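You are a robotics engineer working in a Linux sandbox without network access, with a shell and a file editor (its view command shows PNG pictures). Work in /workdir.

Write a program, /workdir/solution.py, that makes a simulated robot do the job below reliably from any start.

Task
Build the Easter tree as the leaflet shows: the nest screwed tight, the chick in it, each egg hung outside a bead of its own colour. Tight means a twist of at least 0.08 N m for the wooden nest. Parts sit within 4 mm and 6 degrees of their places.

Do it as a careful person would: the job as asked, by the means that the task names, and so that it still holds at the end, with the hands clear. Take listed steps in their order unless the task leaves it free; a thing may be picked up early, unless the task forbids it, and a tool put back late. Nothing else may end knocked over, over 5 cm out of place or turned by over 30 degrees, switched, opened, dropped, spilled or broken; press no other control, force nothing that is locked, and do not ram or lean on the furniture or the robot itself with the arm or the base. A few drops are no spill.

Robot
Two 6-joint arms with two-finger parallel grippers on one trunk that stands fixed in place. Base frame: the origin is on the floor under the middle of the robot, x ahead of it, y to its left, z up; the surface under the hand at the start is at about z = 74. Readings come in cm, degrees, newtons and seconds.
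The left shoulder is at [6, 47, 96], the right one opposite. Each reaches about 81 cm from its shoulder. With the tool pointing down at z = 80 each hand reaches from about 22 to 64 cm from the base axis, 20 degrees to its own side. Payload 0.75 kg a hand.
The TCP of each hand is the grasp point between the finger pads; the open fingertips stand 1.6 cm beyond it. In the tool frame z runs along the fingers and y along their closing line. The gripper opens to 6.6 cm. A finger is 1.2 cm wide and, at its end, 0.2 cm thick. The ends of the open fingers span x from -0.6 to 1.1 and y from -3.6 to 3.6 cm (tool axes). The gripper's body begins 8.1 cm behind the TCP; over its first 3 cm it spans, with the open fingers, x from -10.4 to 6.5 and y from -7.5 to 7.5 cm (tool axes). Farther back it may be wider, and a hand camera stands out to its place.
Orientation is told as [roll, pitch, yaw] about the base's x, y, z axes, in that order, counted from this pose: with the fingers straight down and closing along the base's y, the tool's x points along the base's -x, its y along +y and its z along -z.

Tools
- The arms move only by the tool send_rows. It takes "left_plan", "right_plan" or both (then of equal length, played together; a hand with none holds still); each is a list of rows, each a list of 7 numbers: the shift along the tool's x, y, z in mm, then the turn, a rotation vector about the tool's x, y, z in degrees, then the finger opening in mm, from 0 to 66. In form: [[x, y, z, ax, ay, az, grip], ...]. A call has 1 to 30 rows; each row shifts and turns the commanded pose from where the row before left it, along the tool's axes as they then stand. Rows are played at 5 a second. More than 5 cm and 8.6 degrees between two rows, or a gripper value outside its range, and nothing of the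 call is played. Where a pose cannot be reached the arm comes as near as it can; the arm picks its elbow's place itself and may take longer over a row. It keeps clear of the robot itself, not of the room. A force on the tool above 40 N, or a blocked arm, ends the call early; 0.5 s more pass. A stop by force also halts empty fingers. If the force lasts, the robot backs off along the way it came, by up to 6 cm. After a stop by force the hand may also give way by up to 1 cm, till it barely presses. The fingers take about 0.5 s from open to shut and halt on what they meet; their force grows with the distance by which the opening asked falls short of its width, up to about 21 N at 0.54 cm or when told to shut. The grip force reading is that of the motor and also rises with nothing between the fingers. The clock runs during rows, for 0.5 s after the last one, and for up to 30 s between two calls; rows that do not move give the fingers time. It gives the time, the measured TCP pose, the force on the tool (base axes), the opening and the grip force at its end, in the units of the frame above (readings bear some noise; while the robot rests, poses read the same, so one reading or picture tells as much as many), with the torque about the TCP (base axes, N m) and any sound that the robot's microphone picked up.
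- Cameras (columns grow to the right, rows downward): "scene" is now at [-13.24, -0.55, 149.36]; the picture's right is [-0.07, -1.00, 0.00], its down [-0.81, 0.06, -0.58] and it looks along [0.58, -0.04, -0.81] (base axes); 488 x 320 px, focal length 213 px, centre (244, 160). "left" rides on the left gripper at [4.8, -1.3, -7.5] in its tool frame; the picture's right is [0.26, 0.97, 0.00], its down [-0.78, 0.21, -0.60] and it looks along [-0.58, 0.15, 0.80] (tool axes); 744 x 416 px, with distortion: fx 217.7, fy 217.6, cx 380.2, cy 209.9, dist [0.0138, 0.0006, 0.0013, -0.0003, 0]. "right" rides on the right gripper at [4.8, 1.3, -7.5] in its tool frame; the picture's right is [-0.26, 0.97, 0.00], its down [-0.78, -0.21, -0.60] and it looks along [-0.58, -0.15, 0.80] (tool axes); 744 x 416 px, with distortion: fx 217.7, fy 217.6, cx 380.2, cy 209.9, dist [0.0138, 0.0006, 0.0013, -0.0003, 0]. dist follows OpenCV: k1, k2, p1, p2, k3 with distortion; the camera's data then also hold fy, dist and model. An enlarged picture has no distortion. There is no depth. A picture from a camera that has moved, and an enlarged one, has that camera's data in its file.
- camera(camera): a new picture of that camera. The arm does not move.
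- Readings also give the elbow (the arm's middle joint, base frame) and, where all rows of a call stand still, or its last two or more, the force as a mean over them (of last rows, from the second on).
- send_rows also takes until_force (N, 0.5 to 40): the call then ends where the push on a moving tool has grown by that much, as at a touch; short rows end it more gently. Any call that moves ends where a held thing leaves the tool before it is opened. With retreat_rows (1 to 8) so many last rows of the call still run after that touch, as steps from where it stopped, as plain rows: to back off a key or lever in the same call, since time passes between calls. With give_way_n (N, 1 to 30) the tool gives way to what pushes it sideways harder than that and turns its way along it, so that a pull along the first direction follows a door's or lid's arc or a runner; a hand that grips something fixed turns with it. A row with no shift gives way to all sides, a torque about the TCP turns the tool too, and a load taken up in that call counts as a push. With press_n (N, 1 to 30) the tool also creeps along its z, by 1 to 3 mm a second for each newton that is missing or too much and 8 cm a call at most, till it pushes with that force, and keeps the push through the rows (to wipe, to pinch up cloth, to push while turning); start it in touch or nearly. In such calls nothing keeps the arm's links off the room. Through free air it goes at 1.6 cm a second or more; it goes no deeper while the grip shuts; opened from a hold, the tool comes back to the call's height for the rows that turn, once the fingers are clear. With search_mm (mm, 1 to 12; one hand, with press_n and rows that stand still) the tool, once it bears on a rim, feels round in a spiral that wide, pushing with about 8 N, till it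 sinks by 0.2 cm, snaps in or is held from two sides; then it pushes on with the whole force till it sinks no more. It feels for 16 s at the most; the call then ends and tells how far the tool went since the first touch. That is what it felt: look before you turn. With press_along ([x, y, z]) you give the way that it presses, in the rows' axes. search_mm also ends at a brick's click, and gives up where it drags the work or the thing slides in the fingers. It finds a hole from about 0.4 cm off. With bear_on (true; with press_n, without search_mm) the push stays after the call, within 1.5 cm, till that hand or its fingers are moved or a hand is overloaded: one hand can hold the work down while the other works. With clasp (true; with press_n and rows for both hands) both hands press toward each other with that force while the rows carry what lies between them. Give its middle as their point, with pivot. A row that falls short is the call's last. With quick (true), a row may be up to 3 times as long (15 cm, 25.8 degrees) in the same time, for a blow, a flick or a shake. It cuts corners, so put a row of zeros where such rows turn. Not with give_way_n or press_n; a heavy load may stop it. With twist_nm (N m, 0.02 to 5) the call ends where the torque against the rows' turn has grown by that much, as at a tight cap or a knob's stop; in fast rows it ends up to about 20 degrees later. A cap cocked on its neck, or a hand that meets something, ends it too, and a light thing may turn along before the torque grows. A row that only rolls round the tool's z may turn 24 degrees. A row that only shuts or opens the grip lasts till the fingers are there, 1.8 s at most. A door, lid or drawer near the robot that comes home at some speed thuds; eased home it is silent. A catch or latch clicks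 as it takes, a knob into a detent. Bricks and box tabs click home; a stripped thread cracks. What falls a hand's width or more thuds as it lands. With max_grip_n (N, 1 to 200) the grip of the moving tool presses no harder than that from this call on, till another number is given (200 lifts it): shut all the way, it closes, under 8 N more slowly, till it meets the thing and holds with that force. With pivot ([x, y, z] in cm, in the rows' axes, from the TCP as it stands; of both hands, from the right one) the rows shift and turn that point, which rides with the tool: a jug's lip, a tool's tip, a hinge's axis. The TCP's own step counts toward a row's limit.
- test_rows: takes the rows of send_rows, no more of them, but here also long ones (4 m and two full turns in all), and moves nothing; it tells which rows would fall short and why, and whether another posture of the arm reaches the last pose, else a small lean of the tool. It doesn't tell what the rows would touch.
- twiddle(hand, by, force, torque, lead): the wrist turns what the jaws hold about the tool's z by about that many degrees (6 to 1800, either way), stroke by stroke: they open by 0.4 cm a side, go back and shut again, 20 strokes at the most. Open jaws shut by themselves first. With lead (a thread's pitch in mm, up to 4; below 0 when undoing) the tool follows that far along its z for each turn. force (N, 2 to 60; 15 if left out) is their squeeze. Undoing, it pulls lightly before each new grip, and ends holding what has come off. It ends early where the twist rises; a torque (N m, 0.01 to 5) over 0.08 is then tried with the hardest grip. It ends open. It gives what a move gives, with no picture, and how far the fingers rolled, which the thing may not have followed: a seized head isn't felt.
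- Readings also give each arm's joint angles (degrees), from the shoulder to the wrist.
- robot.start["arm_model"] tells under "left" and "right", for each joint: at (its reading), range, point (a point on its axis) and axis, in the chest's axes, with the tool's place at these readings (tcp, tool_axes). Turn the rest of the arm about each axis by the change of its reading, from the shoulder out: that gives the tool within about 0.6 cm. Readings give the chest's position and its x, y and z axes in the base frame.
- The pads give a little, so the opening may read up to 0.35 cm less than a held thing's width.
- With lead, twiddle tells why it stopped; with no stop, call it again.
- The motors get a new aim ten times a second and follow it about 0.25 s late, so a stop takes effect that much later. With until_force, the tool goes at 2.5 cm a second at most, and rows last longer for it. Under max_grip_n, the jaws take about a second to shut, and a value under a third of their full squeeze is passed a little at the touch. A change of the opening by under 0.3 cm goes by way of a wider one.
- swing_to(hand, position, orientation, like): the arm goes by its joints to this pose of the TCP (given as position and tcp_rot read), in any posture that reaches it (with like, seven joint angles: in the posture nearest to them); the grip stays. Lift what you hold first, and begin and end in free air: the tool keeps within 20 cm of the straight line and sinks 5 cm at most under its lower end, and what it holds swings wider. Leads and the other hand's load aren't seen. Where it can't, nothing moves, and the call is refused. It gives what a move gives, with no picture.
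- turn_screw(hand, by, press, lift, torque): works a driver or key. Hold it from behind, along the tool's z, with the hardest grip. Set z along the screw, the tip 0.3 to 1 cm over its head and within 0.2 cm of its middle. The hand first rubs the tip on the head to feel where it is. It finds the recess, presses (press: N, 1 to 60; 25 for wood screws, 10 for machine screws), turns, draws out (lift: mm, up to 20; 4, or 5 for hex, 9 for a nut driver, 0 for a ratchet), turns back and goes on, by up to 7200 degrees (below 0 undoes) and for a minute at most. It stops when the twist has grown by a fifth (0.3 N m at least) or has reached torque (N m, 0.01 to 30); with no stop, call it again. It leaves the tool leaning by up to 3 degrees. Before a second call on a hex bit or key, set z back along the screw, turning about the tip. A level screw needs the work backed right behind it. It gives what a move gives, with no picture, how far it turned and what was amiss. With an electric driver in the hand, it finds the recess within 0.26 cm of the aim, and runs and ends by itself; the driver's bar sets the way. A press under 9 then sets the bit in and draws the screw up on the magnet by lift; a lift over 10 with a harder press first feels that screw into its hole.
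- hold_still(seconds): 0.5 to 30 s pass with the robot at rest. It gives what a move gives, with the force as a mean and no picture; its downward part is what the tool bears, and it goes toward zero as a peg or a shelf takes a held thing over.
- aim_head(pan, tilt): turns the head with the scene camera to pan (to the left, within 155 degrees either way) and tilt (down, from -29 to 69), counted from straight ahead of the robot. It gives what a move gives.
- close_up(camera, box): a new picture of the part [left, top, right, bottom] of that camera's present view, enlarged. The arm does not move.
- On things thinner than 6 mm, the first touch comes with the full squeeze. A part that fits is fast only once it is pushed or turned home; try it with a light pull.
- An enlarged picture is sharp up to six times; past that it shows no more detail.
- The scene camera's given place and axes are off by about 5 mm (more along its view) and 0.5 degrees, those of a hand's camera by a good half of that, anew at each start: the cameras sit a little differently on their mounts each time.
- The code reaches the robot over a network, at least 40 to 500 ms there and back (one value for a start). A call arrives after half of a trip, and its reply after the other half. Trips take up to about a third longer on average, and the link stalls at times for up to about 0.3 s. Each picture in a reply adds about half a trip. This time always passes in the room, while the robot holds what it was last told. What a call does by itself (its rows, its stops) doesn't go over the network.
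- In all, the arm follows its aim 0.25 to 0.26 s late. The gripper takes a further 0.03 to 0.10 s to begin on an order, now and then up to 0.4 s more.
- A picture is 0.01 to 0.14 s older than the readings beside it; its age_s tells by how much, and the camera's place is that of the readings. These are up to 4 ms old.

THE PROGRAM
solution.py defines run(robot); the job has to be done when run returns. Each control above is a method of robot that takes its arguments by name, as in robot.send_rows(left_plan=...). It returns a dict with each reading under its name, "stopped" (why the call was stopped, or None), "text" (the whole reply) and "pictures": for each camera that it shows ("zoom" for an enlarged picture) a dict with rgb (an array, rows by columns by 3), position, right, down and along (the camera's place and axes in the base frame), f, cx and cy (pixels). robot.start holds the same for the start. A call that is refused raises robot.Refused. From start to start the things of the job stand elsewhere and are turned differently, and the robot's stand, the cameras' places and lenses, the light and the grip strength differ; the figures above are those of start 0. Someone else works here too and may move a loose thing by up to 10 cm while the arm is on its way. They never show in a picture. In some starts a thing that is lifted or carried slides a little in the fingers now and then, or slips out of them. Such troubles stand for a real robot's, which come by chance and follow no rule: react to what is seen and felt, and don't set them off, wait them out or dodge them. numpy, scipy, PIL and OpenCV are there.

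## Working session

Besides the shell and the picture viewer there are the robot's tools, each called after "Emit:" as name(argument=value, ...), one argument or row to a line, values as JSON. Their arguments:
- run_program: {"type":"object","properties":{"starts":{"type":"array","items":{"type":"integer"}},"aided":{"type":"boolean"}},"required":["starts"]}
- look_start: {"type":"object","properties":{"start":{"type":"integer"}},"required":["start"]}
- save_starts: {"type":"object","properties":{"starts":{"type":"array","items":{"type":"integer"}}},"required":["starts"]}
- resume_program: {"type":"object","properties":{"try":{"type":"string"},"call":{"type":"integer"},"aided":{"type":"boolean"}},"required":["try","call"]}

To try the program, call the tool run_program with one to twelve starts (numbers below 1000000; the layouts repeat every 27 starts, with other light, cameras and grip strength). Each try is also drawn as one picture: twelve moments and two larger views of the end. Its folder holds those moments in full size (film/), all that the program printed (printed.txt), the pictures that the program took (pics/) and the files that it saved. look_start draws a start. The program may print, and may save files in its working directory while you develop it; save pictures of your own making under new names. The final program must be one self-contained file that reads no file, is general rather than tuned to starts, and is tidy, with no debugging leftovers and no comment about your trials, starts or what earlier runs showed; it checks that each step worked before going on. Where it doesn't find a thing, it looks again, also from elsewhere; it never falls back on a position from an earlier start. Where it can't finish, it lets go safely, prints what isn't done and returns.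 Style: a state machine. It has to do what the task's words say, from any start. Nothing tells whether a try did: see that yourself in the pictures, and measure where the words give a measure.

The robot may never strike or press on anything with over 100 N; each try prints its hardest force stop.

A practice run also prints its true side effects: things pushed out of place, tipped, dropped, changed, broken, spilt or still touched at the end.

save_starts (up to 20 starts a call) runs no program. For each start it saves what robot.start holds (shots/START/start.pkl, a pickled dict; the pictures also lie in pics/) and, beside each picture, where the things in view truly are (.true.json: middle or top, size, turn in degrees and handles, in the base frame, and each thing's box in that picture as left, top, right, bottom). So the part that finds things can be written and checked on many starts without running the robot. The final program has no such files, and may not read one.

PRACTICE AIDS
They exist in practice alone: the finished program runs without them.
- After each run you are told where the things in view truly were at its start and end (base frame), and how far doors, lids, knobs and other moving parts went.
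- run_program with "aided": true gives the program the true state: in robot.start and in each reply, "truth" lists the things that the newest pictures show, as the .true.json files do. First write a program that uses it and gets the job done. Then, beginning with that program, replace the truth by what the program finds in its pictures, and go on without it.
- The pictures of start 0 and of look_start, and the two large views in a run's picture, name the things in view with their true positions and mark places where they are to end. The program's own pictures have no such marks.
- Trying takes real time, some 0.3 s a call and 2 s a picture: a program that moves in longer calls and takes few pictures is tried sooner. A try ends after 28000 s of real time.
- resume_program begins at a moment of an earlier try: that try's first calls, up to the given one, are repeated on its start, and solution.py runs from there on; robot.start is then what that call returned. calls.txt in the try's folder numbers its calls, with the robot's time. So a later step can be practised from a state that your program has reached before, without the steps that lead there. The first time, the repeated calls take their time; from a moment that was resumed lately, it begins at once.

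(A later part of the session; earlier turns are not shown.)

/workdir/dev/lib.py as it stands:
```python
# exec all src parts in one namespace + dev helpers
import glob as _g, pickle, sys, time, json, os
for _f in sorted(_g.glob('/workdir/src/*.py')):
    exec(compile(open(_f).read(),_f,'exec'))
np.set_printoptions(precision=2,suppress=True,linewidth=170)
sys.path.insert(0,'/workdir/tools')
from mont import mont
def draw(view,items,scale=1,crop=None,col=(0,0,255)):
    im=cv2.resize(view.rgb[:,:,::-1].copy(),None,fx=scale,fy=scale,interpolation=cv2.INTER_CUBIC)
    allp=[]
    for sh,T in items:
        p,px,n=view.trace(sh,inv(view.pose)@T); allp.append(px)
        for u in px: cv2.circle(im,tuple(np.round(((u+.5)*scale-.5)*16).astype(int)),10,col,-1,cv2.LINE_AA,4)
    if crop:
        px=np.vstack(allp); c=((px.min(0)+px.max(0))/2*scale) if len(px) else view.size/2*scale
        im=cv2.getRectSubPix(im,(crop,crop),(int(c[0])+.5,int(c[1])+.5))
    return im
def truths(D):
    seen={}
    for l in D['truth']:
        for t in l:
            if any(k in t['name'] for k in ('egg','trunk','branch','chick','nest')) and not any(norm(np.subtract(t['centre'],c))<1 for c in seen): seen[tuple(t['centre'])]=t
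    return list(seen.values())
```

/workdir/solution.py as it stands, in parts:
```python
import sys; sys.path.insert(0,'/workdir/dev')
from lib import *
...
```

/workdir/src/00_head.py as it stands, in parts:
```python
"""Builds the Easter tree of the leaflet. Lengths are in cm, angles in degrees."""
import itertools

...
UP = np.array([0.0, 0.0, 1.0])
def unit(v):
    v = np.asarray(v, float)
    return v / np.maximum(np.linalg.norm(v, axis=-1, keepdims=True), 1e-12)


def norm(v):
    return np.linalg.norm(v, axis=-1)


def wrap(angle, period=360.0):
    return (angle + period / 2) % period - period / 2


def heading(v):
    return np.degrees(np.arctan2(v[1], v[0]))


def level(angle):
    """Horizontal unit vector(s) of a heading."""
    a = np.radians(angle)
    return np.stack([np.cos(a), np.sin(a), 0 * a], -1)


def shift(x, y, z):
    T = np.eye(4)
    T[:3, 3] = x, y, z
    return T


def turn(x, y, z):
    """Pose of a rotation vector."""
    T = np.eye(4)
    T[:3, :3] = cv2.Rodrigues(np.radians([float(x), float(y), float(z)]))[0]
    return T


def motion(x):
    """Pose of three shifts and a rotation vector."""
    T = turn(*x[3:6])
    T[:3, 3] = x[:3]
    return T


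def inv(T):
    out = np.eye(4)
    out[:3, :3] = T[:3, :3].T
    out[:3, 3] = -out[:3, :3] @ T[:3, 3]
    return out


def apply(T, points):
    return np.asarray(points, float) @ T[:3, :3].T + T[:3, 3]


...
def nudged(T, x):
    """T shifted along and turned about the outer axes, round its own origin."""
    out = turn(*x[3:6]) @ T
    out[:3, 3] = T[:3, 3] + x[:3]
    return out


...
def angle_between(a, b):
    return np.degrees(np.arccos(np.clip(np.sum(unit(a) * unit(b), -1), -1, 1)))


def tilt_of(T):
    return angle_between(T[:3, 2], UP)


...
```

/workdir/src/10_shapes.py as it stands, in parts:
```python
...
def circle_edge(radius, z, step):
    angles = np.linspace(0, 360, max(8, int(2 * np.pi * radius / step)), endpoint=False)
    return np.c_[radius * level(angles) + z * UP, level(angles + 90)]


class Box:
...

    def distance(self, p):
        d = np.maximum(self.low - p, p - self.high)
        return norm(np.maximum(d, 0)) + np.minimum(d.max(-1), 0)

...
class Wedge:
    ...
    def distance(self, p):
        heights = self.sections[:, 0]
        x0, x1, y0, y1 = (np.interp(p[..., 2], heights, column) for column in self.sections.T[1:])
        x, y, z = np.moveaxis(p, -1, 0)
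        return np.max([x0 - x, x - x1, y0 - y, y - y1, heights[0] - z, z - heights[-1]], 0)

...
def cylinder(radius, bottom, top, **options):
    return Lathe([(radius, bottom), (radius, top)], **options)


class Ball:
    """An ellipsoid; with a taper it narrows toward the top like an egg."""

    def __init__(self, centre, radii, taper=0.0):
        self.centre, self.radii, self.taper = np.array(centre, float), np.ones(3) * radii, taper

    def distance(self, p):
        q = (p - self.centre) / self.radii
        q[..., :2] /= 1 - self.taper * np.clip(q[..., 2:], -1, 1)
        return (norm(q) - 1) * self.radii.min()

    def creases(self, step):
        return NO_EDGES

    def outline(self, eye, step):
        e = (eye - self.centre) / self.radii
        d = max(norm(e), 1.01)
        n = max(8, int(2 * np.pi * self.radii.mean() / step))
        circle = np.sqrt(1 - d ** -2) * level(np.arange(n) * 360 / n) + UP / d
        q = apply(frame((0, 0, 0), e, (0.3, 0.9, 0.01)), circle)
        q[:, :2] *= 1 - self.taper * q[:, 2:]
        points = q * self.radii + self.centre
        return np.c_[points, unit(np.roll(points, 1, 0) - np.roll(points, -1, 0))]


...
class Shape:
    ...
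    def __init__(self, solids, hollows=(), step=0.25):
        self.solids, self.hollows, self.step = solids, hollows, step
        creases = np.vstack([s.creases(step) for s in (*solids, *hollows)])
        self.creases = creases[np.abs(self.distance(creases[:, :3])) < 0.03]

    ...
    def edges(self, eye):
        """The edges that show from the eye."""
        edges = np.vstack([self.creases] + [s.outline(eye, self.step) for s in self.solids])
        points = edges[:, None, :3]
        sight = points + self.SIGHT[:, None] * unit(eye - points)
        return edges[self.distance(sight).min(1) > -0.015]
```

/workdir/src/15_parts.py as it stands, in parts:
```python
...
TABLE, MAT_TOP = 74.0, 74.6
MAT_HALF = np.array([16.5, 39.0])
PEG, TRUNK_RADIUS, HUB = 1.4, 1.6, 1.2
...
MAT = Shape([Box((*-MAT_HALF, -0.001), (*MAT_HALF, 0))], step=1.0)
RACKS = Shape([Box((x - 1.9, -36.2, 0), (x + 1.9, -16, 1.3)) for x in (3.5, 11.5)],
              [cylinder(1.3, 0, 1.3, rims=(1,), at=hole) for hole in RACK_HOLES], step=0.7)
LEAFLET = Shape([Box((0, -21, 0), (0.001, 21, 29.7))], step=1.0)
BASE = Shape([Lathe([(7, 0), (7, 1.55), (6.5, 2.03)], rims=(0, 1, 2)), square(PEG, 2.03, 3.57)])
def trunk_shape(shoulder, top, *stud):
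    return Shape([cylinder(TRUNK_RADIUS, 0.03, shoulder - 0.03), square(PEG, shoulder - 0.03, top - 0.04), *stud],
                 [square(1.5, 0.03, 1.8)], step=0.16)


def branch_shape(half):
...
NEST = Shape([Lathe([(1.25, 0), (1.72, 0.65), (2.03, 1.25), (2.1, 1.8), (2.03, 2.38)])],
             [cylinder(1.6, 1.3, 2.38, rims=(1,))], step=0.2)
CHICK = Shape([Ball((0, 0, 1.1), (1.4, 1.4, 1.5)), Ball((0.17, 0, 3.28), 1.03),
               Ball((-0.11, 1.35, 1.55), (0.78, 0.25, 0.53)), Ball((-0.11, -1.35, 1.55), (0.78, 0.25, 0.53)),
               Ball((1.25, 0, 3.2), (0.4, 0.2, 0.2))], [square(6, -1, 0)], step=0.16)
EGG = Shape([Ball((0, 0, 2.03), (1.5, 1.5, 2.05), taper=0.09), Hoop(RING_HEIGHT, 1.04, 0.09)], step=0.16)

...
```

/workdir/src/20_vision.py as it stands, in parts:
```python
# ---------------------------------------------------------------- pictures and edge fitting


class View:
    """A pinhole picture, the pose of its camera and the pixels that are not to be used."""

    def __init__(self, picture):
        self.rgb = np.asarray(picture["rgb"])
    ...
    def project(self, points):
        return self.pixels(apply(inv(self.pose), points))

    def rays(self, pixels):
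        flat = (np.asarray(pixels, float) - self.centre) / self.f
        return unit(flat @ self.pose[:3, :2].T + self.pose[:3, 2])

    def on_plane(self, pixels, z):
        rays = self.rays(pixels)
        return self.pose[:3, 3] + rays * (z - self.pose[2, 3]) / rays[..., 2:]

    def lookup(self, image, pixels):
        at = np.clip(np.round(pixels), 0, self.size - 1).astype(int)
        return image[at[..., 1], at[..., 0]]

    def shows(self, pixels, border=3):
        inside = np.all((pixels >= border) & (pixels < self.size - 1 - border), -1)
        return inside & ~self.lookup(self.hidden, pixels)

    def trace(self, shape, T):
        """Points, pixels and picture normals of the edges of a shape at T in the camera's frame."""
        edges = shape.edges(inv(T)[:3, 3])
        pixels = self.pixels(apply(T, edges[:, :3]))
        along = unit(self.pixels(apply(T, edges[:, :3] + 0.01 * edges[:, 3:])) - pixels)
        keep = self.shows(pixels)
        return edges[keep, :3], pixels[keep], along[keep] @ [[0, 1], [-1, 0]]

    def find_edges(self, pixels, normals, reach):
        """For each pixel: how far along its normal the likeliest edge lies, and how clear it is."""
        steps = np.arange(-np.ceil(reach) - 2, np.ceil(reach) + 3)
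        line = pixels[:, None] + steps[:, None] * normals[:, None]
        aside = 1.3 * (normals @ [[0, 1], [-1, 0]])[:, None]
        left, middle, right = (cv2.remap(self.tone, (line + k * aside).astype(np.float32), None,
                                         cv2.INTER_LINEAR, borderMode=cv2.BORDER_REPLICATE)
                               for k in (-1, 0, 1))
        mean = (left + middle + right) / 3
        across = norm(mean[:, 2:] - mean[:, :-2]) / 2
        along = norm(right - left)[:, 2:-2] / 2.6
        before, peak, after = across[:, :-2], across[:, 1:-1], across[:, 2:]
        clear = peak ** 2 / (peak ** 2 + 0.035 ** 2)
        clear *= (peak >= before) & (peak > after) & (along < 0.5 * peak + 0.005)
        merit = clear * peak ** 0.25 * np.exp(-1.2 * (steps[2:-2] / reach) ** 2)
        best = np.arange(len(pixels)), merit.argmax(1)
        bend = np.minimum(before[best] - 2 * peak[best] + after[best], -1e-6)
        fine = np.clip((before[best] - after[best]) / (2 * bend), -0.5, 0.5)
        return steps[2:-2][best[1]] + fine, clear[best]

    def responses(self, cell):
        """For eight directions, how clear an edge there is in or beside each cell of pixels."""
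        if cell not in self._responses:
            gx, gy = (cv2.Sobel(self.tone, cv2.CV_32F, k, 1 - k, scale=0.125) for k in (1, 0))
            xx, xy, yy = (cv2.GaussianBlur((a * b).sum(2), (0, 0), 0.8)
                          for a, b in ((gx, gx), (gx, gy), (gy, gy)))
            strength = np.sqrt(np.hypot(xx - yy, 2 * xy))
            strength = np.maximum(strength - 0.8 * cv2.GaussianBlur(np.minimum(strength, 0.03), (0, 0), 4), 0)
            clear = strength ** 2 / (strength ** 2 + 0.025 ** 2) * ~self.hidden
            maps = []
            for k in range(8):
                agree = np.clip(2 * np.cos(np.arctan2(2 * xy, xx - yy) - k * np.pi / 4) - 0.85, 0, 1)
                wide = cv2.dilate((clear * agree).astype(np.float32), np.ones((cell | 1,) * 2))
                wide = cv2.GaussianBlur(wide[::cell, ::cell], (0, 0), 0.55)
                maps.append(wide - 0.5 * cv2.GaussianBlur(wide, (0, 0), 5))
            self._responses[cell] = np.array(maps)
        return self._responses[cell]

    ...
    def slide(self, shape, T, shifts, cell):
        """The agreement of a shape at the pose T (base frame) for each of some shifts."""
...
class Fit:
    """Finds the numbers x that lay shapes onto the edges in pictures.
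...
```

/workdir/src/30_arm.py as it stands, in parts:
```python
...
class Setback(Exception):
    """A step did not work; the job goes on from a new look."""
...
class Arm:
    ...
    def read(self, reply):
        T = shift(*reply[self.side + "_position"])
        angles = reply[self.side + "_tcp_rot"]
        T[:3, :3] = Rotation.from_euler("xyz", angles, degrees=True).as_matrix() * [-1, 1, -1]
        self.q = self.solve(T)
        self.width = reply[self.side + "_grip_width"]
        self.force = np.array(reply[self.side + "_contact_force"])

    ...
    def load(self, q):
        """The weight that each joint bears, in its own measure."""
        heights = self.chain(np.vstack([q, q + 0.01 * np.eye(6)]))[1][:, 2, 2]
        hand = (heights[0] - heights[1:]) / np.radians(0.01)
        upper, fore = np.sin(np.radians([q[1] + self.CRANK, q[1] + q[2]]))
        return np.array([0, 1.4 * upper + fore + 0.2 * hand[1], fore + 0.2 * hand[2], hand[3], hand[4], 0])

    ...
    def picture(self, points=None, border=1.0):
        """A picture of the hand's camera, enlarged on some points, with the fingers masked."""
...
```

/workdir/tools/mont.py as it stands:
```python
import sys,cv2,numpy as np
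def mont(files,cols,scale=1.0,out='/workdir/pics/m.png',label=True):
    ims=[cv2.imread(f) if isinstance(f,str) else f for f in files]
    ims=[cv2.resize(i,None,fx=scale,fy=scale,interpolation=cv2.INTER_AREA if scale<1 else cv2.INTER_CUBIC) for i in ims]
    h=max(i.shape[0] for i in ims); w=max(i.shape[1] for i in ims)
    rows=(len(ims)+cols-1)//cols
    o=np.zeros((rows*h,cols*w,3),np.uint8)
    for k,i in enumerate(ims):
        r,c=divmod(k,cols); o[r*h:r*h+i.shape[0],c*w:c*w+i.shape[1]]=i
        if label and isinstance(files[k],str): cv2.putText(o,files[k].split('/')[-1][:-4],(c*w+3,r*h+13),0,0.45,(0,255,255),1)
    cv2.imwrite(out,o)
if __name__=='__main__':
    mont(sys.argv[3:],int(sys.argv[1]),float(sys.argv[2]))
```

```bash
cd /workdir && python3 - <<'EOF'
import re
s=open('src/20_vision.py').read()
s=s.replace('''# ---------------------------------------------------------------- pictures and edge fitting

''','''# ---------------------------------------------------------------- pictures and edge fitting

# log(red / green) and log(blue / green) under white light
COLOURS = {"mat": (-0.14, 0.16), "wood": (0.18, -0.31), "grey": (0.02, -0.06), "green": (-0.5, -0.58),
           "pink": (0.38, 0.05), "blue": (-0.31, 0.28), "yellow": (0.17, -0.85), "purple": (0.28, 0.46)}

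''')
s=s.replace('''    def trace(self, shape, T):''','''    @functools.cached_property
    def labels(self):
        """The nearest of the known colours for each pixel, once the camera's cast is taken out."""
        logs = np.log(self.smooth + 6)
        chroma = logs[..., ::2] - logs[..., 1:2]
        known = cKDTree(list(COLOURS.values()))
        sample, cast = chroma[::6, ::6].reshape(-1, 2), np.zeros(2)
        for _ in range(3):
            nearest = known.query(sample - cast)[1]
            if np.mean(nearest < 2) > 0.1:
                cast = np.median((sample - known.data[nearest])[nearest < 2], 0)
        return np.argmin([np.hypot(chroma[..., 0] - a, chroma[..., 1] - b)
                          for a, b in (known.data + cast).astype(np.float32)], 0).astype(np.uint8)

    def coloured(self, name):
        return self.labels == list(COLOURS).index(name)

    def silhouette(self, things, border=0):
        """The pixels that some things cover."""
        mask = np.zeros(self.hidden.shape, np.uint8)
        for thing in things:
            T = inv(self.pose) @ thing.pose
            for outline in thing.shape.hulls(inv(T)[:3, 3]):
                points = apply(T, outline)
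                if points[:, 2].max() > 1:
                    pixels = np.clip(self.pixels(points[points[:, 2] > 0.3]), -2e4, 2e4)
                    cv2.fillConvexPoly(mask, cv2.convexHull(np.round(pixels).astype(np.int32)), 1)
        return cv2.dilate(mask, np.ones((2 * border + 1,) * 2)) > 0

    def behind(self, things, border=2):
        """The same view without what some things cover."""
        view = copy.copy(self)
        view.hidden = self.hidden | self.silhouette(things, border)
        return view

    def trace(self, shape, T):''')
open('src/20_vision.py','w').write(s)
s=open('src/00_head.py').read()
s=s.replace('import itertools','import copy\nimport functools\nimport itertools')
open('src/00_head.py','w').write(s)
s=open('src/10_shapes.py').read()
s=s.replace('''        creases = np.vstack([s.creases(step) for s in (*solids, *hollows)])
''','''        self.corners = [s.creases(step) for s in solids]
        creases = np.vstack(self.corners + [s.creases(step) for s in hollows])
''')
s=s.replace('''        return edges[self.distance(sight).min(1) > -0.015]
''','''        return edges[self.distance(sight).min(1) > -0.015]

    def hulls(self, eye):
        """For each bulky solid, points whose convex hull covers it as seen from the eye."""
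        return [np.vstack([corners, solid.outline(eye, self.step)])[:, :3]
                for solid, corners in zip(self.solids, self.corners) if not isinstance(solid, Hoop)]

    def lattice(self, step):
        """Points that fill the box round the shape."""
        points = np.vstack([self.edges(100 * eye + 1)[:, :3] for eye in np.vstack([np.eye(3), -np.eye(3)])])
        middle, counts = (points.min(0) + points.max(0)) / 2, np.ceil(np.ptp(points, axis=0) / 2 / step)
        return middle + step * np.stack(np.meshgrid(*(np.arange(-n, n + 1) for n in counts)), -1).reshape(-1, 3)

    @functools.cached_property
    def core(self):
        """Some points well inside."""
        points = self.lattice(0.2)
        return thinned(points[self.distance(points) < -0.17], 0.7)

    @functools.cached_property
    def skin(self):
        """Points all over the surface."""
        points = self.lattice(self.step)
        points = points[np.abs(self.distance(points)) < self.step] + 1e-3
        for _ in range(2):
            slope = np.stack([self.distance(points + e) - self.distance(points - e) for e in 1e-4 * np.eye(3)], 1)
            points = points - self.distance(points)[:, None] * unit(slope)
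        return thinned(np.vstack([self.creases[:, :3], points]), 2 * self.step)


class Thing:
    def __init__(self, shape, pose):
        self.shape, self.pose = shape, pose
''')
open('src/10_shapes.py','w').write(s)
s=open('src/00_head.py').read()
s+='''def thinned(points, gap):
    """Those of the points that keep a gap from the ones kept before them."""
    keep = np.ones(len(points), bool)
    for k, near in enumerate(cKDTree(points).query_ball_point(points, gap)):
        if keep[k]:
            keep[near], keep[k] = False, True
    return points[keep]


def grid(*axes):
    return np.array(list(itertools.product(*axes)), float)


'''
open('src/00_head.py','w').write(s)
s=open('src/15_parts.py').read()
s+='''class Kind:
    """A sort of part. Its heart is the middle of its body; it looks the same after a turn by
    its period; each rest is a tilt in which it can lie, with the heart's height."""

    def __init__(self, name, shape, colour, heart, period, rests=()):
        self.name, self.shape, self.colour, self.period = name, shape, colour, period
        self.heart, self.rests = heart * UP, [(0, heart), *rests]

    def resting(self, rest, yaw, roll=0):
        tilt, height = rest
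        return shift(0, 0, height) @ turn(0, 0, yaw) @ turn(0, tilt, 0) @ turn(0, 0, roll) @ shift(*-self.heart)


class Trunk(Kind):
    def __init__(self, name, shoulder, top, *stud):
        super().__init__(name, trunk_shape(shoulder, top, *stud), "wood", shoulder / 2, 90, [(90, TRUNK_RADIUS)])
        self.rise, self.top = shoulder, top


class Branch(Kind):
    def __init__(self, name, half):
        super().__init__(name, branch_shape(half), "green", HUB / 2, 180)
        self.rise, self.half = HUB, half


class Egg(Kind):
    def __init__(self, colour):
        super().__init__(colour + " egg", EGG, colour, 2.0, 180, [(95, 1.5)])


FOOT = Kind("base", BASE, "green", 1.0, 90)
LONG_TRUNK, SHORT_TRUNK = Trunk("long trunk piece", 6.5, 9.3), Trunk("short trunk piece", 3.4, 6.2)
STUDDED_TRUNK = Trunk("studded trunk piece", 3.35, 4.55, cylinder(0.28, 4.5, 5.4, rims=(1,)))
BRANCHES = {"pink": Branch("longest branch", 13.85), "blue": Branch("long branch", 11.85),
            "yellow": Branch("short branch", 9.45), "purple": Branch("shortest branch", 7.45)}
BOWL = Kind("nest", NEST, "wood", 1.2, 360, [(180, 1.2)])
BIRD = Kind("chick", CHICK, "yellow", 2.0, 360, [(102, 1.2)])
EGGS = {colour: Egg(colour) for colour in BRANCHES}


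'''
open('src/15_parts.py','w').write(s)
EOF
cat > src/40_desk.py <<'EOF'
# ---------------------------------------------------------------- the desk and what lies on it


class Part(Thing):
    """One piece of the kit; its pose is None while it is not known."""

    def __init__(self, kind, pose=None):
        super().__init__(kind.shape, pose)
        self.kind, self.support, self.merit = kind, 0.0, 0.0

    @property
    def heart(self):
        return apply(self.pose, self.kind.heart)


class Desk:
    """The mat, the racks and the leaflet, as found in a picture of the scene camera."""

    def __init__(self, view):
        mask = cv2.morphologyEx(view.coloured("mat").astype(np.uint8), cv2.MORPH_OPEN, np.ones((7, 7)))
        outlines = [view.on_plane(outline[:, 0], MAT_TOP)[:, :2].astype(np.float32)
                    for outline in cv2.findContours(mask, cv2.RETR_EXTERNAL, cv2.CHAIN_APPROX_SIMPLE)[0]]
        boxes = [cv2.minAreaRect(outline) for outline in outlines if cv2.contourArea(outline) > 1000]
        if not boxes:
            raise Setback("the mat is not in view")
        middle, _, yaw = min(boxes, key=lambda box: norm(np.sort(box[1]) - 2 * MAT_HALF))
        guess = shift(*middle, MAT_TOP) @ turn(0, 0, wrap(yaw, 90))

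        def poses(x):
            return view.pose @ motion(x[:6]), nudged(guess, np.r_[x[6:8], 0, 0, 0, x[8]])

        def scene(x):
            camera, mat = poses(x)
            return [(view, shape, inv(camera) @ mat) for shape in (MAT, RACKS)]

        fit = Fit(scene, [0.4, 0.4, 0.7, 0.4, 0.4, 0.4, 5, 5, 5], (14, 10, 6, 4, 2.5, 2))
        if fit.support < 0.45:
            raise Setback("the mat does not show clearly")
        self.camera_error = motion(fit.x[:6])
        view.pose, self.pose = poses(fit.x)
        self.support = fit.support
        self.mat, self.racks = Thing(MAT, self.pose), Thing(RACKS, self.pose)
        self.leaflet = Thing(LEAFLET, self.find_leaflet(view))

    def find_leaflet(self, view):
        shifts = grid(np.arange(-3, 4, 0.3), np.arange(-8, 8, 0.3), [0])
        poses = [self.pose @ shift(21.5, 0, TABLE - MAT_TOP) @ turn(0, 0, yaw) @ turn(0, 26, 0)
                 for yaw in np.arange(-15, 15, 0.7)]
        scores = np.array([view.slide(LEAFLET, T, shifts, 3) for T in poses])
        which, where = np.unravel_index(scores.argmax(), scores.shape)
        return shift(*shifts[where]) @ poses[which]

    def beyond_mat(self, points):
        """How far points lie outside the mat's edge (below zero: inside)."""
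        return (np.abs(apply(inv(self.pose), points)[..., :2]) - MAT_HALF).max(-1)

    def beside_racks(self, points):
        flat = apply(inv(self.pose), points) * [1, 1, 0] + 0.65 * UP
        return np.min([rack.distance(flat) for rack in RACKS.solids], 0)

    def ground(self, points):
        return np.where(self.beyond_mat(points) < 0, MAT_TOP, TABLE)

    def in_work_area(self, points, eye):
        """Which points lie round the mat and are not hidden from the eye by the leaflet."""
        x, y, _ = apply(inv(self.pose), points).T
        far, near = apply(inv(self.leaflet.pose), points), apply(inv(self.leaflet.pose), eye)
        crossing = near + (far - near) * near[0] / (near[0] - far[:, :1] + 1e-9)
        return (-30 < x) & (x < 36) & (np.abs(y) < 59) & ~((far[:, 0] > 0) & (np.abs(crossing[:, 1]) < 21))

    def refine(self, view, part, reach=0.5):
        """Fits a resting part to a picture, starting from its pose and from turns about its axis."""
        kind, guess = part.kind, part.pose @ shift(*part.kind.heart)
        skin = apply(part.pose, kind.shape.skin)
        beyond = self.beyond_mat(skin)
        uneven = beyond.min() < 0.5 and beyond.max() > -0.5 or self.beside_racks(skin).min() < 0.2
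        lying = 45 < tilt_of(guess) < 135
        lean = 10 if uneven else 3 if lying else 0.5
        spread = [1, 1, 0.3 if uneven else 0.03, lean, lean, 15 if lying else 0.01, 25]
        pixels = reach * view.f / norm(part.heart - view.pose[:3, 3])
        reaches = np.maximum(pixels * 0.65 ** np.arange(np.log(pixels) / 0.43 + 1), 2)

        def pose(x):
            return nudged(guess, x[:6]) @ turn(0, 0, x[6]) @ shift(*-kind.heart)

        def fitted(start, reaches):
            return Fit(lambda x: [(view, kind.shape, inv(view.pose) @ pose(x))], spread, reaches, start)

        best = fitted(None, reaches)
        part.pose, part.support, part.merit = pose(best.x), best.support, (best.support - 0.35) * best.count
        if not isinstance(kind, Branch) and kind is not BOWL:
            start, first = np.r_[best.x[:6], 0], guess @ turn(0, 0, best.x[6])
            for roll in range(30, kind.period, 30):
                guess = first @ turn(0, 0, roll)
                fit = fitted(start, reaches[1:])
                if fit.support > part.support:
                    part.pose, part.support, part.merit = pose(fit.x), fit.support, (fit.support - 0.35) * fit.count
        return part

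    def search(self, view, kind, count):
        """The likeliest resting poses of a kind of part in the free pixels of a picture."""
        mask = view.coloured(kind.colour) & ~view.hidden
        eye = view.pose[:3, 3]
        spots = apply(self.pose, grid(np.arange(-30, 36, 0.35), np.arange(-59, 59, 0.35), [0]))
        spots[:, 2] = self.ground(spots)
        scale = view.f / norm(view.on_plane(view.size / 2, MAT_TOP) - eye)
        likely = cv2.GaussianBlur(mask.astype(np.float32), (0, 0), 0.8 * scale) > 0.45
        if kind.colour == "wood":
            busy = cv2.GaussianBlur(np.maximum(view.responses(3), 0).sum(0), (0, 0), 0.4 * scale)
            likely &= cv2.resize(busy, tuple(view.size)) > BUSY
        cell = max(2, int(round(0.28 * scale)))
        found = []
        for rest in kind.rests:
            hearts = spots + rest[1] * UP
            pixels = view.project(hearts)
            chosen = spots[view.shows(pixels) & view.lookup(likely, pixels) & self.in_work_area(hearts, eye)]
            if not len(chosen):
                continue
            centres = thinned(chosen[::7], 0.12 * norm(eye - chosen[0]))
            groups = cKDTree(centres).query(chosen)[1]
            step = 2.5 if isinstance(kind, Branch) else 360 if kind in (BOWL, FOOT) else 12 if rest[0] else 30
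            for group in range(len(centres)):
                near = chosen[groups == group]
                for yaw in np.arange(0, 360 if rest[0] else kind.period, step):
                    T = kind.resting(rest, yaw)
                    middle = near.mean(0)
                    score = view.slide(kind.shape, shift(*middle) @ T, near - middle, cell)
                    top = np.argsort(-score)[:30]
                    inside = view.project(apply(T, kind.shape.core) + near[top, None])
                    score = (score[top] + 0.1) * view.lookup(mask, inside).mean(1)
                    found += [(score[k], rest[0], shift(*near[top[k]]) @ T) for k in np.argsort(-score)[:6]]
        parts = []
        for score, tilt, T in sorted(found, key=lambda item: -item[0]):
            part = Part(kind, T)
            if all(norm(part.heart - other.heart) > 1.5 or angle_between(T[:3, 2], other.pose[:3, 2]) > 40
                   for other in parts):
                part.score = score
                parts.append(part)
            if len(parts) == count:
                break
        for part in parts:
            self.refine(view, part)
            part.share = view.lookup(mask, view.project(apply(part.pose, kind.shape.core))).mean()
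        return [part for part in parts if part.support > 0.4 and part.share > 0.55]

    def find(self, view, missing, known):
        """Gives poses to as many of the missing parts as a picture shows."""
        for colour in dict.fromkeys(part.kind.colour for part in missing):
            wanted = [part for part in missing if part.kind.colour == colour]
            free = view.behind(known, 0)
            options = [option for kind in dict.fromkeys(part.kind for part in wanted)
                       for option in self.search(free, kind, 4 + 2 * len(wanted))]
            taken = view.silhouette(known + [self.racks] * (colour == "wood"))
            for option in sorted(options, key=lambda option: -option.merit):
                part = next((part for part in wanted if part.kind is option.kind and part.pose is None), None)
                cover = view.silhouette([option])
                if part and taken[cover].mean() < 0.5:
                    part.pose, part.support = option.pose, option.support
                    part.option = option
                    taken |= cover
                    known = known + [part]

BUSY = 0.25

EOF
cat > dev/t_survey.py <<'EOF'
import sys; sys.path.insert(0,'/workdir/dev')
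from lib import *
import glob
H={'egg':3.1,'chick':2.15,'nest':1.2,'long trunk':4.65,'short trunk':3.1,'studded':2.7,'branch':1.1}
ims=[]
for s in sys.argv[1:]:
    t0=time.time()
    D=pickle.load(open(f'data/survey{s}.pkl','rb')); v=View(D['pano']); d=Desk(v)
    lf=inv(d.pose)@d.leaflet.pose
    base=Part(FOOT); d.find(v,[base],[])
    parts=[Part(k) for k in [*BRANCHES.values(),*EGGS.values(),*EGGS.values(),BIRD,LONG_TRUNK,SHORT_TRUNK,SHORT_TRUNK,STUDDED_TRUNK,BOWL]]
    d.find(v,parts,[base])
    T=truths(D); E=[]; out=[]
    for p in parts:
        if p.pose is None: out.append('MISSING '+p.kind.name); continue
        key=[k for k in H if k in p.kind.name][0]; c=apply(p.pose,H[key]*UP)
        c2=[t for t in T if (p.kind.name if key=='branch' else key) in t['name']]
        if not c2: continue
        t=min(c2,key=lambda t:norm(c-t['centre'])); E.append((p,t,c-t['centre']))
    m=np.median([e[2] for e in E],0)
    for p,t,e in E:
        dy=wrap(heading(p.pose[:3,0])-t['yaw']-(270 if 'egg' in t['name'] or 'chick' in t['name'] else 0),p.kind.period) if t['tilt']<45 and p.kind is not BOWL else 0
        if norm(e-m)>0.45 or abs(tilt_of(p.pose)-t['tilt'])>8 or abs(dy)>20:
            out.append('%s e%s tilt %d/%d yaw %d sup %.2f'%(p.kind.name,np.round(e-m,1),tilt_of(p.pose),t['tilt'],dy,p.support)); ims.append(draw(v,[(p.shape,p.pose)],2,200))
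    print(s,'mat',d.pose[:2,3],'%.2f'%d.support,'bias',m,'minsup %.2f'%min(p.support for p in parts if p.pose is not None),'t %.0f'%(time.time()-t0))
    for o in out: print('    ',o)
    cv2.imwrite(f'pics/s{s}.png',draw(v,[(p.shape,p.pose) for p in parts+[base,d.leaflet,d.mat] if p.pose is not None]))
if ims: mont(ims,8)
EOF
OMP_NUM_THREADS=1 python3 dev/t_survey.py 0 5 9 22
```

```text
0 mat [ 40.47 -11.86] 0.89 bias [-0.01  0.18 -0.  ] minsup 0.53 t 25
     blue egg e[ 1.3 -0.8 -1.8] tilt 99/0 yaw 5 sup 0.76
     blue egg e[ 0.4 -0.4 -0.6] tilt 1/0 yaw 3 sup 0.64
5 mat [ 45.28 -10.92] 0.92 bias [-0.19  1.03 -0.  ] minsup 0.56 t 23
     yellow egg e[-1.7  0.5  0.1] tilt 94/95 yaw 0 sup 0.58
     studded trunk piece e[ 10.3 -20.2  -1.1] tilt 87/0 yaw -32 sup 0.61
9 mat [ 45.77 -22.62] 0.91 bias [ 0.37 -0.57 -0.  ] minsup 0.48 t 26
     blue egg e[10.1 -6.8 -0.6] tilt 0/0 yaw 67 sup 0.63
     purple egg e[ 0.4 -0.5 -0.6] tilt 0/0 yaw 0 sup 0.65
     chick e[ 0.1  0.1 -0. ] tilt 0/0 yaw -24 sup 0.67
     nest e[ 0.2  0.2 -0.4] tilt 0/22 yaw 0 sup 0.48
22 mat [ 40.76 -22.23] 0.89 bias [ 0.27 -0.22 -0.  ] minsup 0.56 t 26
     yellow egg e[-1.  -0.3 -0.2] tilt 96/82 yaw 0 sup 0.56
```

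View /workdir/pics/s5.png

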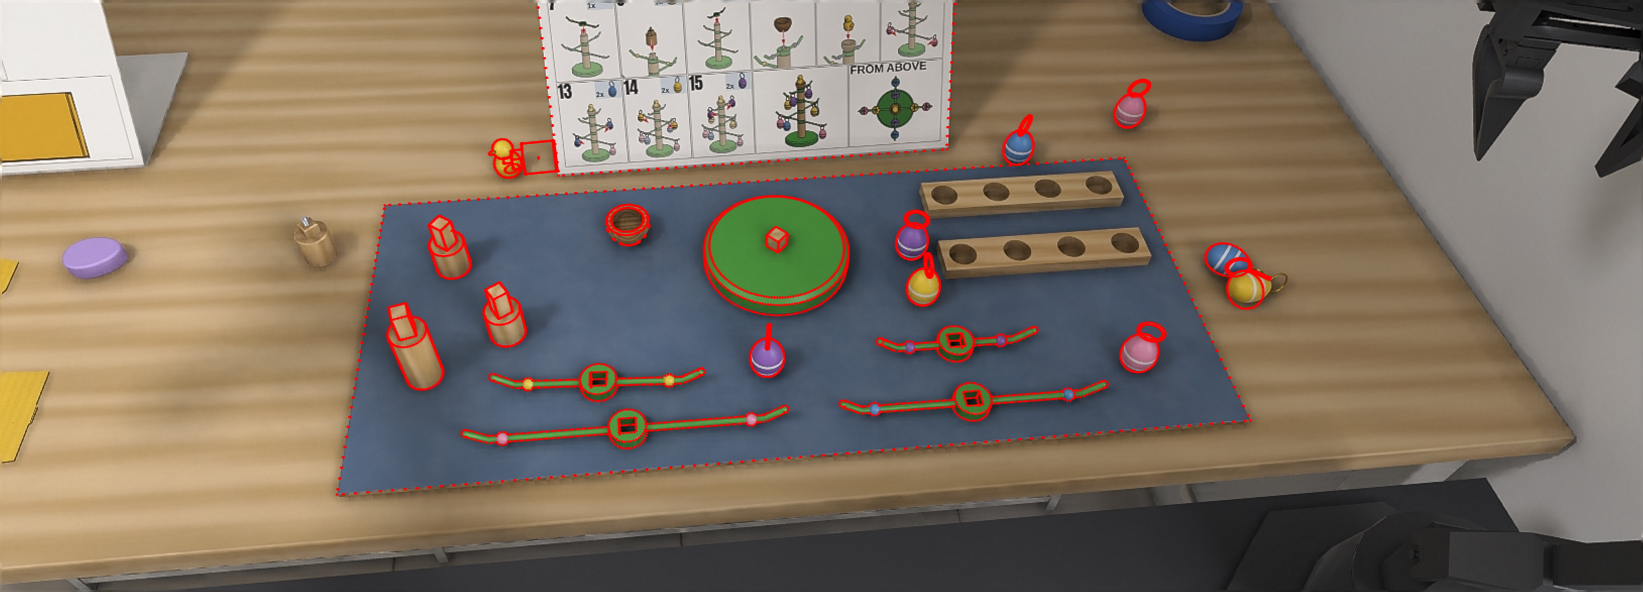

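View /workdir/pics/m.png

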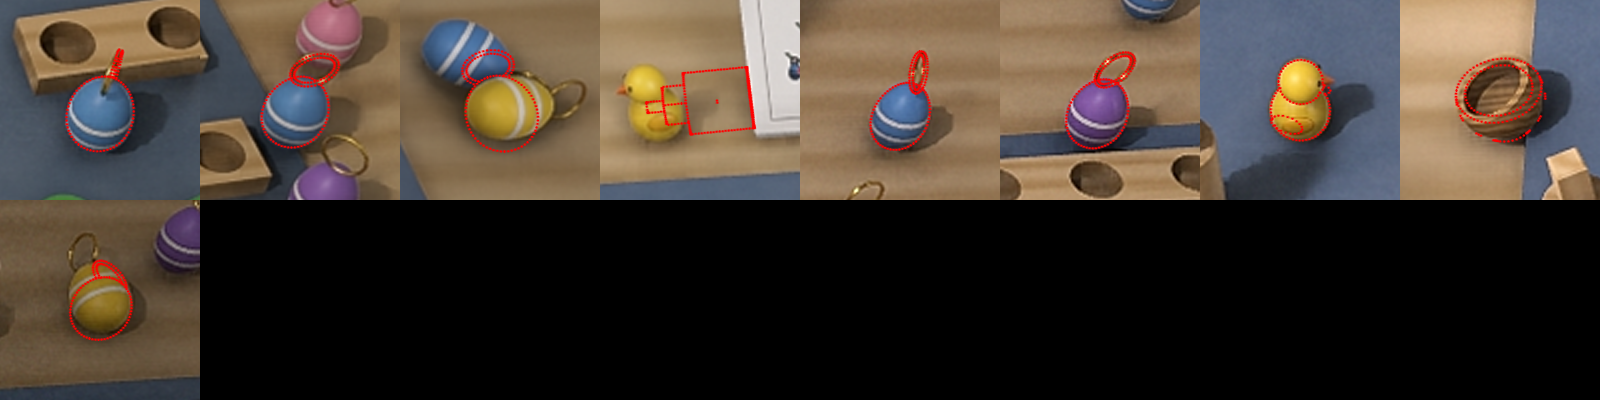

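```bash
cd /workdir && cat > /tmp/e.py <<'EOF'
import sys; sys.path.insert(0,'/workdir/dev')
from lib import *
best=[]
for run in ('007_start0','011_start22','006_start6'):
    L=pickle.load(open(f'runs/{run}/log.pkl','rb'))
    for i,e in enumerate(L):
        if 'pic' in e and e['cam']!='scene' and e['box']:
            v=View(e['pic'])
            for c in ('pink','purple'):
                n,lab,st,cen=cv2.connectedComponentsWithStats(cv2.morphologyEx(v.coloured(c).astype(np.uint8),cv2.MORPH_CLOSE,np.ones((15,15))))
                if n>1: k=1+st[1:,4].argmax(); best.append((st[k,4],run,i,c,cen[k],e['pic']))
best.sort(key=lambda x:-x[0]); ims=[]
for a,run,i,c,cen,pic in best[:6]:
    v=View(pic); r=np.sqrt(a/np.pi); dist=1.65*v.f/r
    p=v.pose[:3,3]+v.rays(cen)*dist
    F=[]
    for yaw in range(0,180,20):
      for dd in (0.9,1,1.15):
        G=shift(*(v.pose[:3,3]+v.rays(cen)*dist*dd))@turn(0,0,yaw)
        P=lambda x:nudged(G,x)@shift(0,0,-2)
        f=Fit(lambda x:[(v,EGG,inv(v.pose)@P(x))],[2,2,2,3,3,20],(20,14,10,6,4,2.5,2)); F.append((f.support,P(f.x)))
    s,T=max(F,key=lambda x:x[0])
    # whiteness along the meridian facing the camera
    eye=apply(inv(T),v.pose[:3,3]); zs=np.arange(1.0,3.4,.02); u=(zs-2.03)/2.05; rr=1.5*np.sqrt(1-u*u)*(1-.09*u)
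    for da in (-40,0,40):
        px=v.project(apply(T,rr[:,None]*level(heading(eye)+da)+zs[:,None]*UP)); w=v.lookup(v.smooth,px); w=w.min(1)/w.max(1); b=w>(w.min()+w.max())/2
        print(run,i,c,'%.2f'%s,zs[1:][b[1:]!=b[:-1]])
    ims.append(draw(v,[(EGG,T)],130/r*.7,420))
mont(ims,3)
EOF
python3 /tmp/e.py
```

```text
011_start22 37 pink 0.74 [1.66 2.28 2.6 ]
011_start22 37 pink 0.74 [1.22 1.58 2.3  2.58]
011_start22 37 pink 0.74 [1.66 2.26 2.6 ]
011_start22 31 pink 0.29 [1.52]
011_start22 31 pink 0.29 [1.16 1.46 2.04 2.3 ]
011_start22 31 pink 0.29 [1.24 1.88 2.16]
011_start22 33 pink 0.23 [1.28 1.52 2.02 2.22]
011_start22 33 pink 0.23 [1.46 1.56 1.78 2.2  2.38]
011_start22 33 pink 0.23 [1.14 1.86 2.9  3.1 ]
007_start0 114 purple 0.77 [1.2  1.62 2.28 2.58]
007_start0 114 purple 0.77 [1.2  1.6  2.26 2.58]
007_start0 114 purple 0.77 [1.18 1.58 2.22 2.6 ]
011_start22 34 pink 0.46 [2.46 2.94]
011_start22 34 pink 0.46 [2.3  2.84]
011_start22 34 pink 0.46 [2.4  2.92]
007_start0 105 purple 0.64 [1.16 1.6  2.28 2.56]
007_start0 105 purple 0.64 [1.32 1.6  2.2  2.56]
007_start0 105 purple 0.64 [1.46 1.6  2.2  2.58]
```

View /workdir/pics/m.png

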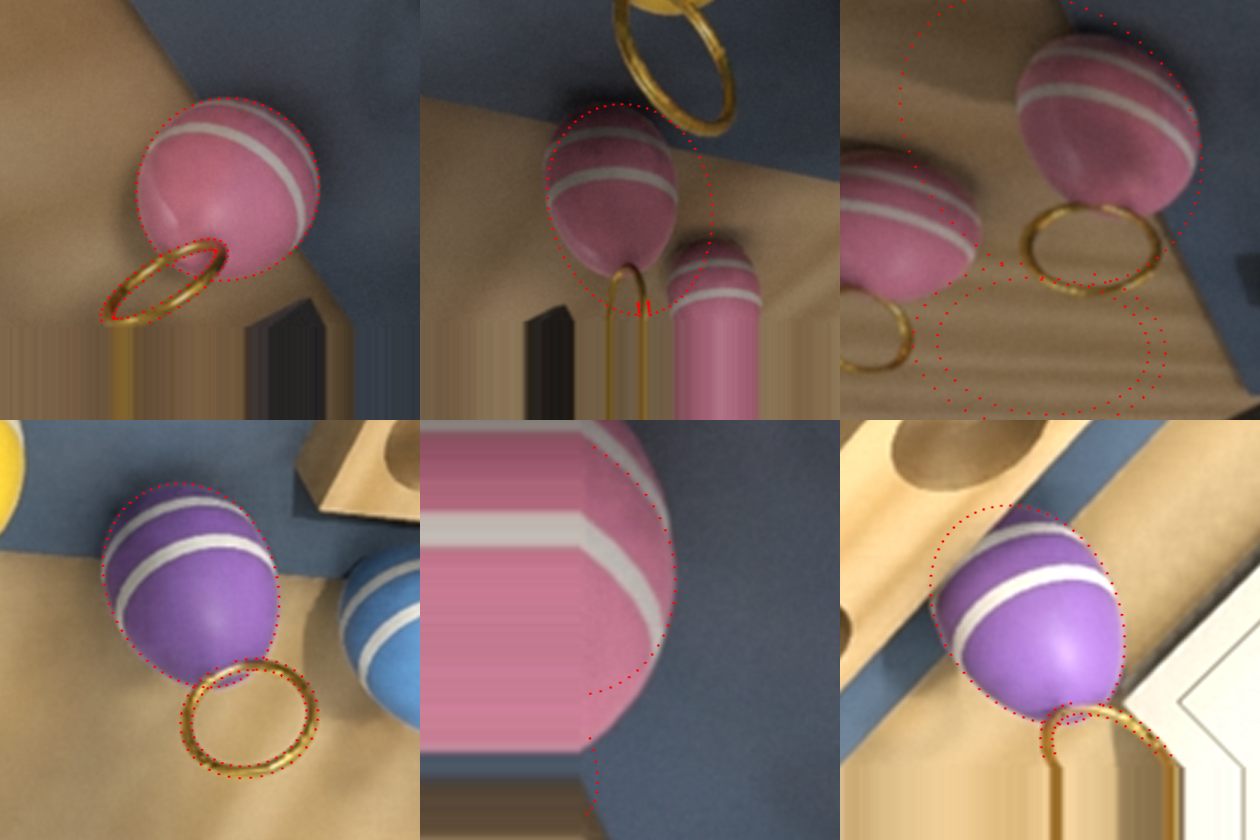

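```bash
cd /workdir && python3 - <<'EOF'
def sub(f,a,b):
    s=open(f).read(); assert a in s,(f,a); open(f,'w').write(s.replace(a,b))
open('tools/ed.py','w').write('''def sub(f,a,b):
    f='/workdir/src/'+f if '/' not in f else f
    import glob; f=glob.glob(f+'*')[0]
    s=open(f).read(); assert s.count(a)==1,(f,s.count(a),a[:80]); open(f,'w').write(s.replace(a,b))
def between(f,a,b,new):
    f='/workdir/src/'+f if '/' not in f else f
    import glob; f=glob.glob(f+'*')[0]
    s=open(f).read(); assert s.count(a)==1,(f,s.count(a),a[:80]); i=s.index(a); j=s.index(b,i+1) if b else len(s); open(f,'w').write(s[:i]+new+s[j:])
''')
exec(open('tools/ed.py').read())
between('10','class Ball:','    def distance','''class Ball:
    """An ellipsoid; with a taper it narrows toward the top like an egg, and bands run round it."""

    def __init__(self, centre, radii, taper=0.0, bands=()):
        self.centre, self.radii, self.taper = np.array(centre, float), np.ones(3) * radii, taper
        self.bands = np.array(bands)

''')
sub('10','''        return (norm(q) - 1) * self.radii.min()

    def creases(self, step):
        return NO_EDGES
''','''        return (norm(q) - 1) * self.radii.min()

    def creases(self, step):
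        z = (self.bands - self.centre[2]) / self.radii[2]
        radii = self.radii[0] * np.sqrt(1 - z * z) * (1 - self.taper * z)
        return np.vstack([NO_EDGES] + [circle_edge(*band, 1.5 * step) for band in zip(radii, self.bands)])
''')
sub('15','taper=0.09), Hoop','taper=0.09, bands=(1.25, 1.6, 2.26, 2.59)),\n             Hoop')
sub('00','''    return v / np.maximum(np.linalg.norm(v, axis=-1, keepdims=True), 1e-12)
''','''    return v / np.maximum(norm(v), 1e-12)[..., None]
''')
sub('00','''    return np.linalg.norm(v, axis=-1)''','''    return np.sqrt(np.einsum("...i,...i", v, v))''')
between('20','    def find_edges','    def responses','''    def find_edges(self, pixels, normals, reach):
        """For each pixel: how far along its normal the likeliest edge lies, and how clear it is."""
        steps = np.arange(-np.ceil(reach) - 4, np.ceil(reach) + 5, dtype=np.float32)
        line = pixels[:, None].astype(np.float32) + steps[:, None] * normals[:, None].astype(np.float32)
        aside = 1.3 * (normals @ [[0, 1], [-1, 0]])[:, None].astype(np.float32)
        left, middle, right = (cv2.remap(self.tone, line + k * aside, None, cv2.INTER_LINEAR,
                                         borderMode=cv2.BORDER_REPLICATE) for k in (-1, 0, 1))
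        mean = (left + middle + right) / 3
        across = norm(mean[:, 2:] - mean[:, :-2]) / 2
        along = norm(right - left)[:, 4:-4] / 2.6
        before, peak, after = across[:, 2:-4], across[:, 3:-3], across[:, 4:-2]
        sharp = np.maximum(peak - np.minimum(across[:, :-6], across[:, 6:]), 0)
        clear = sharp ** 2 / (sharp ** 2 + 0.022 ** 2)
        clear *= (peak >= before) & (peak > after) & (along < 0.5 * peak + 0.005)
        merit = clear * peak ** 0.25 * np.exp(-1.2 * (steps[4:-4] / reach) ** 2)
        best = np.arange(len(pixels)), merit.argmax(1)
        bend = np.minimum(before[best] - 2 * peak[best] + after[best], -1e-6)
        fine = np.clip((before[best] - after[best]) / (2 * bend), -0.5, 0.5)
        return steps[4:-4][best[1]] + fine, clear[best]

''')
sub('40','''        return np.where(self.beyond_mat(points) < 0, MAT_TOP, TABLE)''','''        return np.where(self.beyond_mat(points) < 0.7, MAT_TOP, TABLE)''')
between('40','    def refine','    def search','''    def refine(self, view, part, reach=0.5):
        """Fits a resting part to a picture, starting from its pose and from turns of it."""
        kind = part.kind
        skin = apply(part.pose, kind.shape.skin)
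        beyond = self.beyond_mat(skin)
        uneven = beyond.min() < 0.5 and beyond.max() > -0.5 or self.beside_racks(skin).min() < 0.2
        lying = 45 < tilt_of(part.pose) < 135
        lean = 10 if uneven else 3 if lying else 0.5
        spread = [1, 1, 0.3 if uneven else 0.03, lean, lean, 15 if lying else 0.01, 25]
        pixels = max(4, reach * view.f / norm(part.heart - view.pose[:3, 3]))
        reaches = np.maximum(pixels * 0.65 ** np.arange(np.log(pixels) / 0.43), 2)

        def attempt(guess):
            def pose(x):
                return nudged(guess, x[:6]) @ turn(0, 0, x[6]) @ shift(*-kind.heart)

            fit = Fit(lambda x: [(view, kind.shape, inv(view.pose) @ pose(x))], spread, reaches)
            if fit.support >= part.support:
                part.pose, part.support, part.merit = pose(fit.x), fit.support, (fit.support - 0.35) * fit.count

        part.support = 0
        attempt(part.pose @ shift(*kind.heart))
        first = part.pose @ shift(*kind.heart)
        if kind is BOWL and uneven:
            for way in level(np.arange(0, 360, 90)):
                attempt(nudged(first, np.r_[0, 0, 0, 20 * way]))
        elif kind is not BOWL and not isinstance(kind, Branch) and part.support > 0.3:
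            for roll in range(30, kind.period, 30):
                attempt(first @ turn(0, 0, roll))
        attempt(part.pose @ shift(*kind.heart))
        return part

''')
sub('40','''            free = view.behind(known, 0)
''','''            free = view.behind(known + [self.leaflet])
''')
EOF
OMP_NUM_THREADS=1 python3 -m cProfile -o /tmp/p.prof dev/t_survey.py 0 5 9 22 & OMP_NUM_THREADS=1 python3 dev/t_survey.py 6 10 12 13 15 18 19 24 26; wait; python3 -c "
import pstats; pstats.Stats('/tmp/p.prof').sort_stats('cumtime').print_stats(18)" | grep workdir | cut -c1-110
```

```text
0 mat [ 40.47 -11.86] 0.90 bias [-0.03  0.18 -0.  ] minsup 0.57 t 27
5 mat [ 45.28 -10.92] 0.94 bias [-0.21  1.06  0.  ] minsup 0.52 t 26
9 mat [ 45.77 -22.62] 0.93 bias [ 0.3  -0.57 -0.  ] minsup 0.57 t 30
     blue egg e[10.2 -6.8 -0.6] tilt 0/0 yaw 63 sup 0.73
     nest e[ 0.5  0.1 -0.4] tilt 23/22 yaw 0 sup 0.73
22 mat [ 40.76 -22.23] 0.91 bias [ 0.25 -0.21 -0.  ] minsup 0.61 t 28
     yellow egg e[-0.3 -0.4 -0.3] tilt 98/82 yaw 0 sup 0.61
6 mat [ 50.38 -17.41] 0.89 bias [-0.08 -0.39 -0.  ] minsup 0.42 t 31
     pink egg e[10.5 13.8  0. ] tilt 0/0 yaw 75 sup 0.73
     pink egg e[ 1.9 -0.9 -1.6] tilt 113/41 yaw -68 sup 0.58
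     short trunk piece e[ 0.7  0.  -0.3] tilt 0/13 yaw -2 sup 0.42
10 mat [ 40.96 -11.84] 0.92 bias [ 0.45  0.18 -0.  ] minsup 0.60 t 23
12 mat [ 40.26 -11.74] 0.92 bias [-0.27  0.29 -0.  ] minsup 0.67 t 24
     nest e[ 0.5  0.2 -0.4] tilt 21/21 yaw 0 sup 0.71
13 mat [ 40.67 -21.52] 0.90 bias [0.25 0.5  0.  ] minsup 0.58 t 22
     pink egg e[ 0.4  0.1 -0.1] tilt 91/82 yaw 0 sup 0.58
     short trunk piece e[-0.5 -0.  -0. ] tilt 0/0 yaw 0 sup 0.65
     studded trunk piece e[-0.4  0.2  0.1] tilt 85/90 yaw 0 sup 0.62
15 mat [ 50.52 -12.17] 0.88 bias [ 0.03 -0.15 -0.  ] minsup 0.51 t 25
18 mat [ 40.92 -12.16] 0.92 bias [ 0.33 -0.16 -0.  ] minsup 0.48 t 19
     chick e[ 0.4  0.2 -0. ] tilt 0/0 yaw 0 sup 0.70
     long trunk piece e[29.5 -2.9 -3.7] tilt 92/0 yaw 23 sup 0.52
     short trunk piece e[-1.1  4.3 -1.6] tilt 88/12 yaw 26 sup 0.48
     nest e[ 0.6  0.1 -0.4] tilt 20/19 yaw 0 sup 0.70
19 mat [41.02 -6.94] 0.88 bias [ 0.55  0.06 -0.  ] minsup 0.54 t 19
     blue egg e[ 1.8 -0.6 -1.7] tilt 95/0 yaw 33 sup 0.54
24 mat [ 40.14 -12.01] 0.87 bias [-0.35 -0.01 -0.  ] minsup 0.62 t 24
     chick e[ 1.2  0.  -1. ] tilt 96/0 yaw -55 sup 0.65
26 mat [ 45.31 -12.45] 0.85 bias [-0.13 -0.46 -0.  ] minsup 0.62 t 23
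     yellow egg e[ 1.6 -1.  -2.1] tilt 114/0 yaw 44 sup 0.71
        8    0.075    0.009  107.873   13.484 /workdir/src/40_desk.py:149(find)
       56    1.718    0.031  107.101    1.913 /workdir/src/40_desk.py:103(search)
    16592    6.306    0.000   69.370    0.004 /workdir/src/20_vision.py:134(slide)
    26713    0.805    0.000   43.131    0.002 /workdir/src/20_vision.py:80(trace)
    26845    2.490    0.000   39.909    0.001 /workdir/src/10_shapes.py:176(edges)
      482    0.030    0.000   26.698    0.055 /workdir/src/40_desk.py:71(refine)
     2469    1.307    0.001   26.086    0.011 /workdir/src/20_vision.py:153(__init__)
     2465    0.016    0.000   25.989    0.011 /workdir/src/40_desk.py:83(attempt)
    27036    0.239    0.000   22.136    0.001 /workdir/src/10_shapes.py:170(distance)
    16592    4.602    0.000   19.072    0.001 /workdir/src/20_vision.py:126(agreement)
    10034    0.079    0.000   17.730    0.002 /workdir/src/20_vision.py:188(_match)
    33586    0.061    0.000   16.326    0.000 /workdir/src/20_vision.py:26(project)
   170307   10.833    0.000   10.833    0.000 /workdir/src/20_vision.py:22(pixels)
    36173    2.746    0.000   10.830    0.000 /workdir/src/10_shapes.py:22(distance)
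```

```bash
cd /workdir && OMP_NUM_THREADS=1 python3 dev/t_survey.py 6 18 19 24 26 >/dev/null
```

```text
(no output)
```

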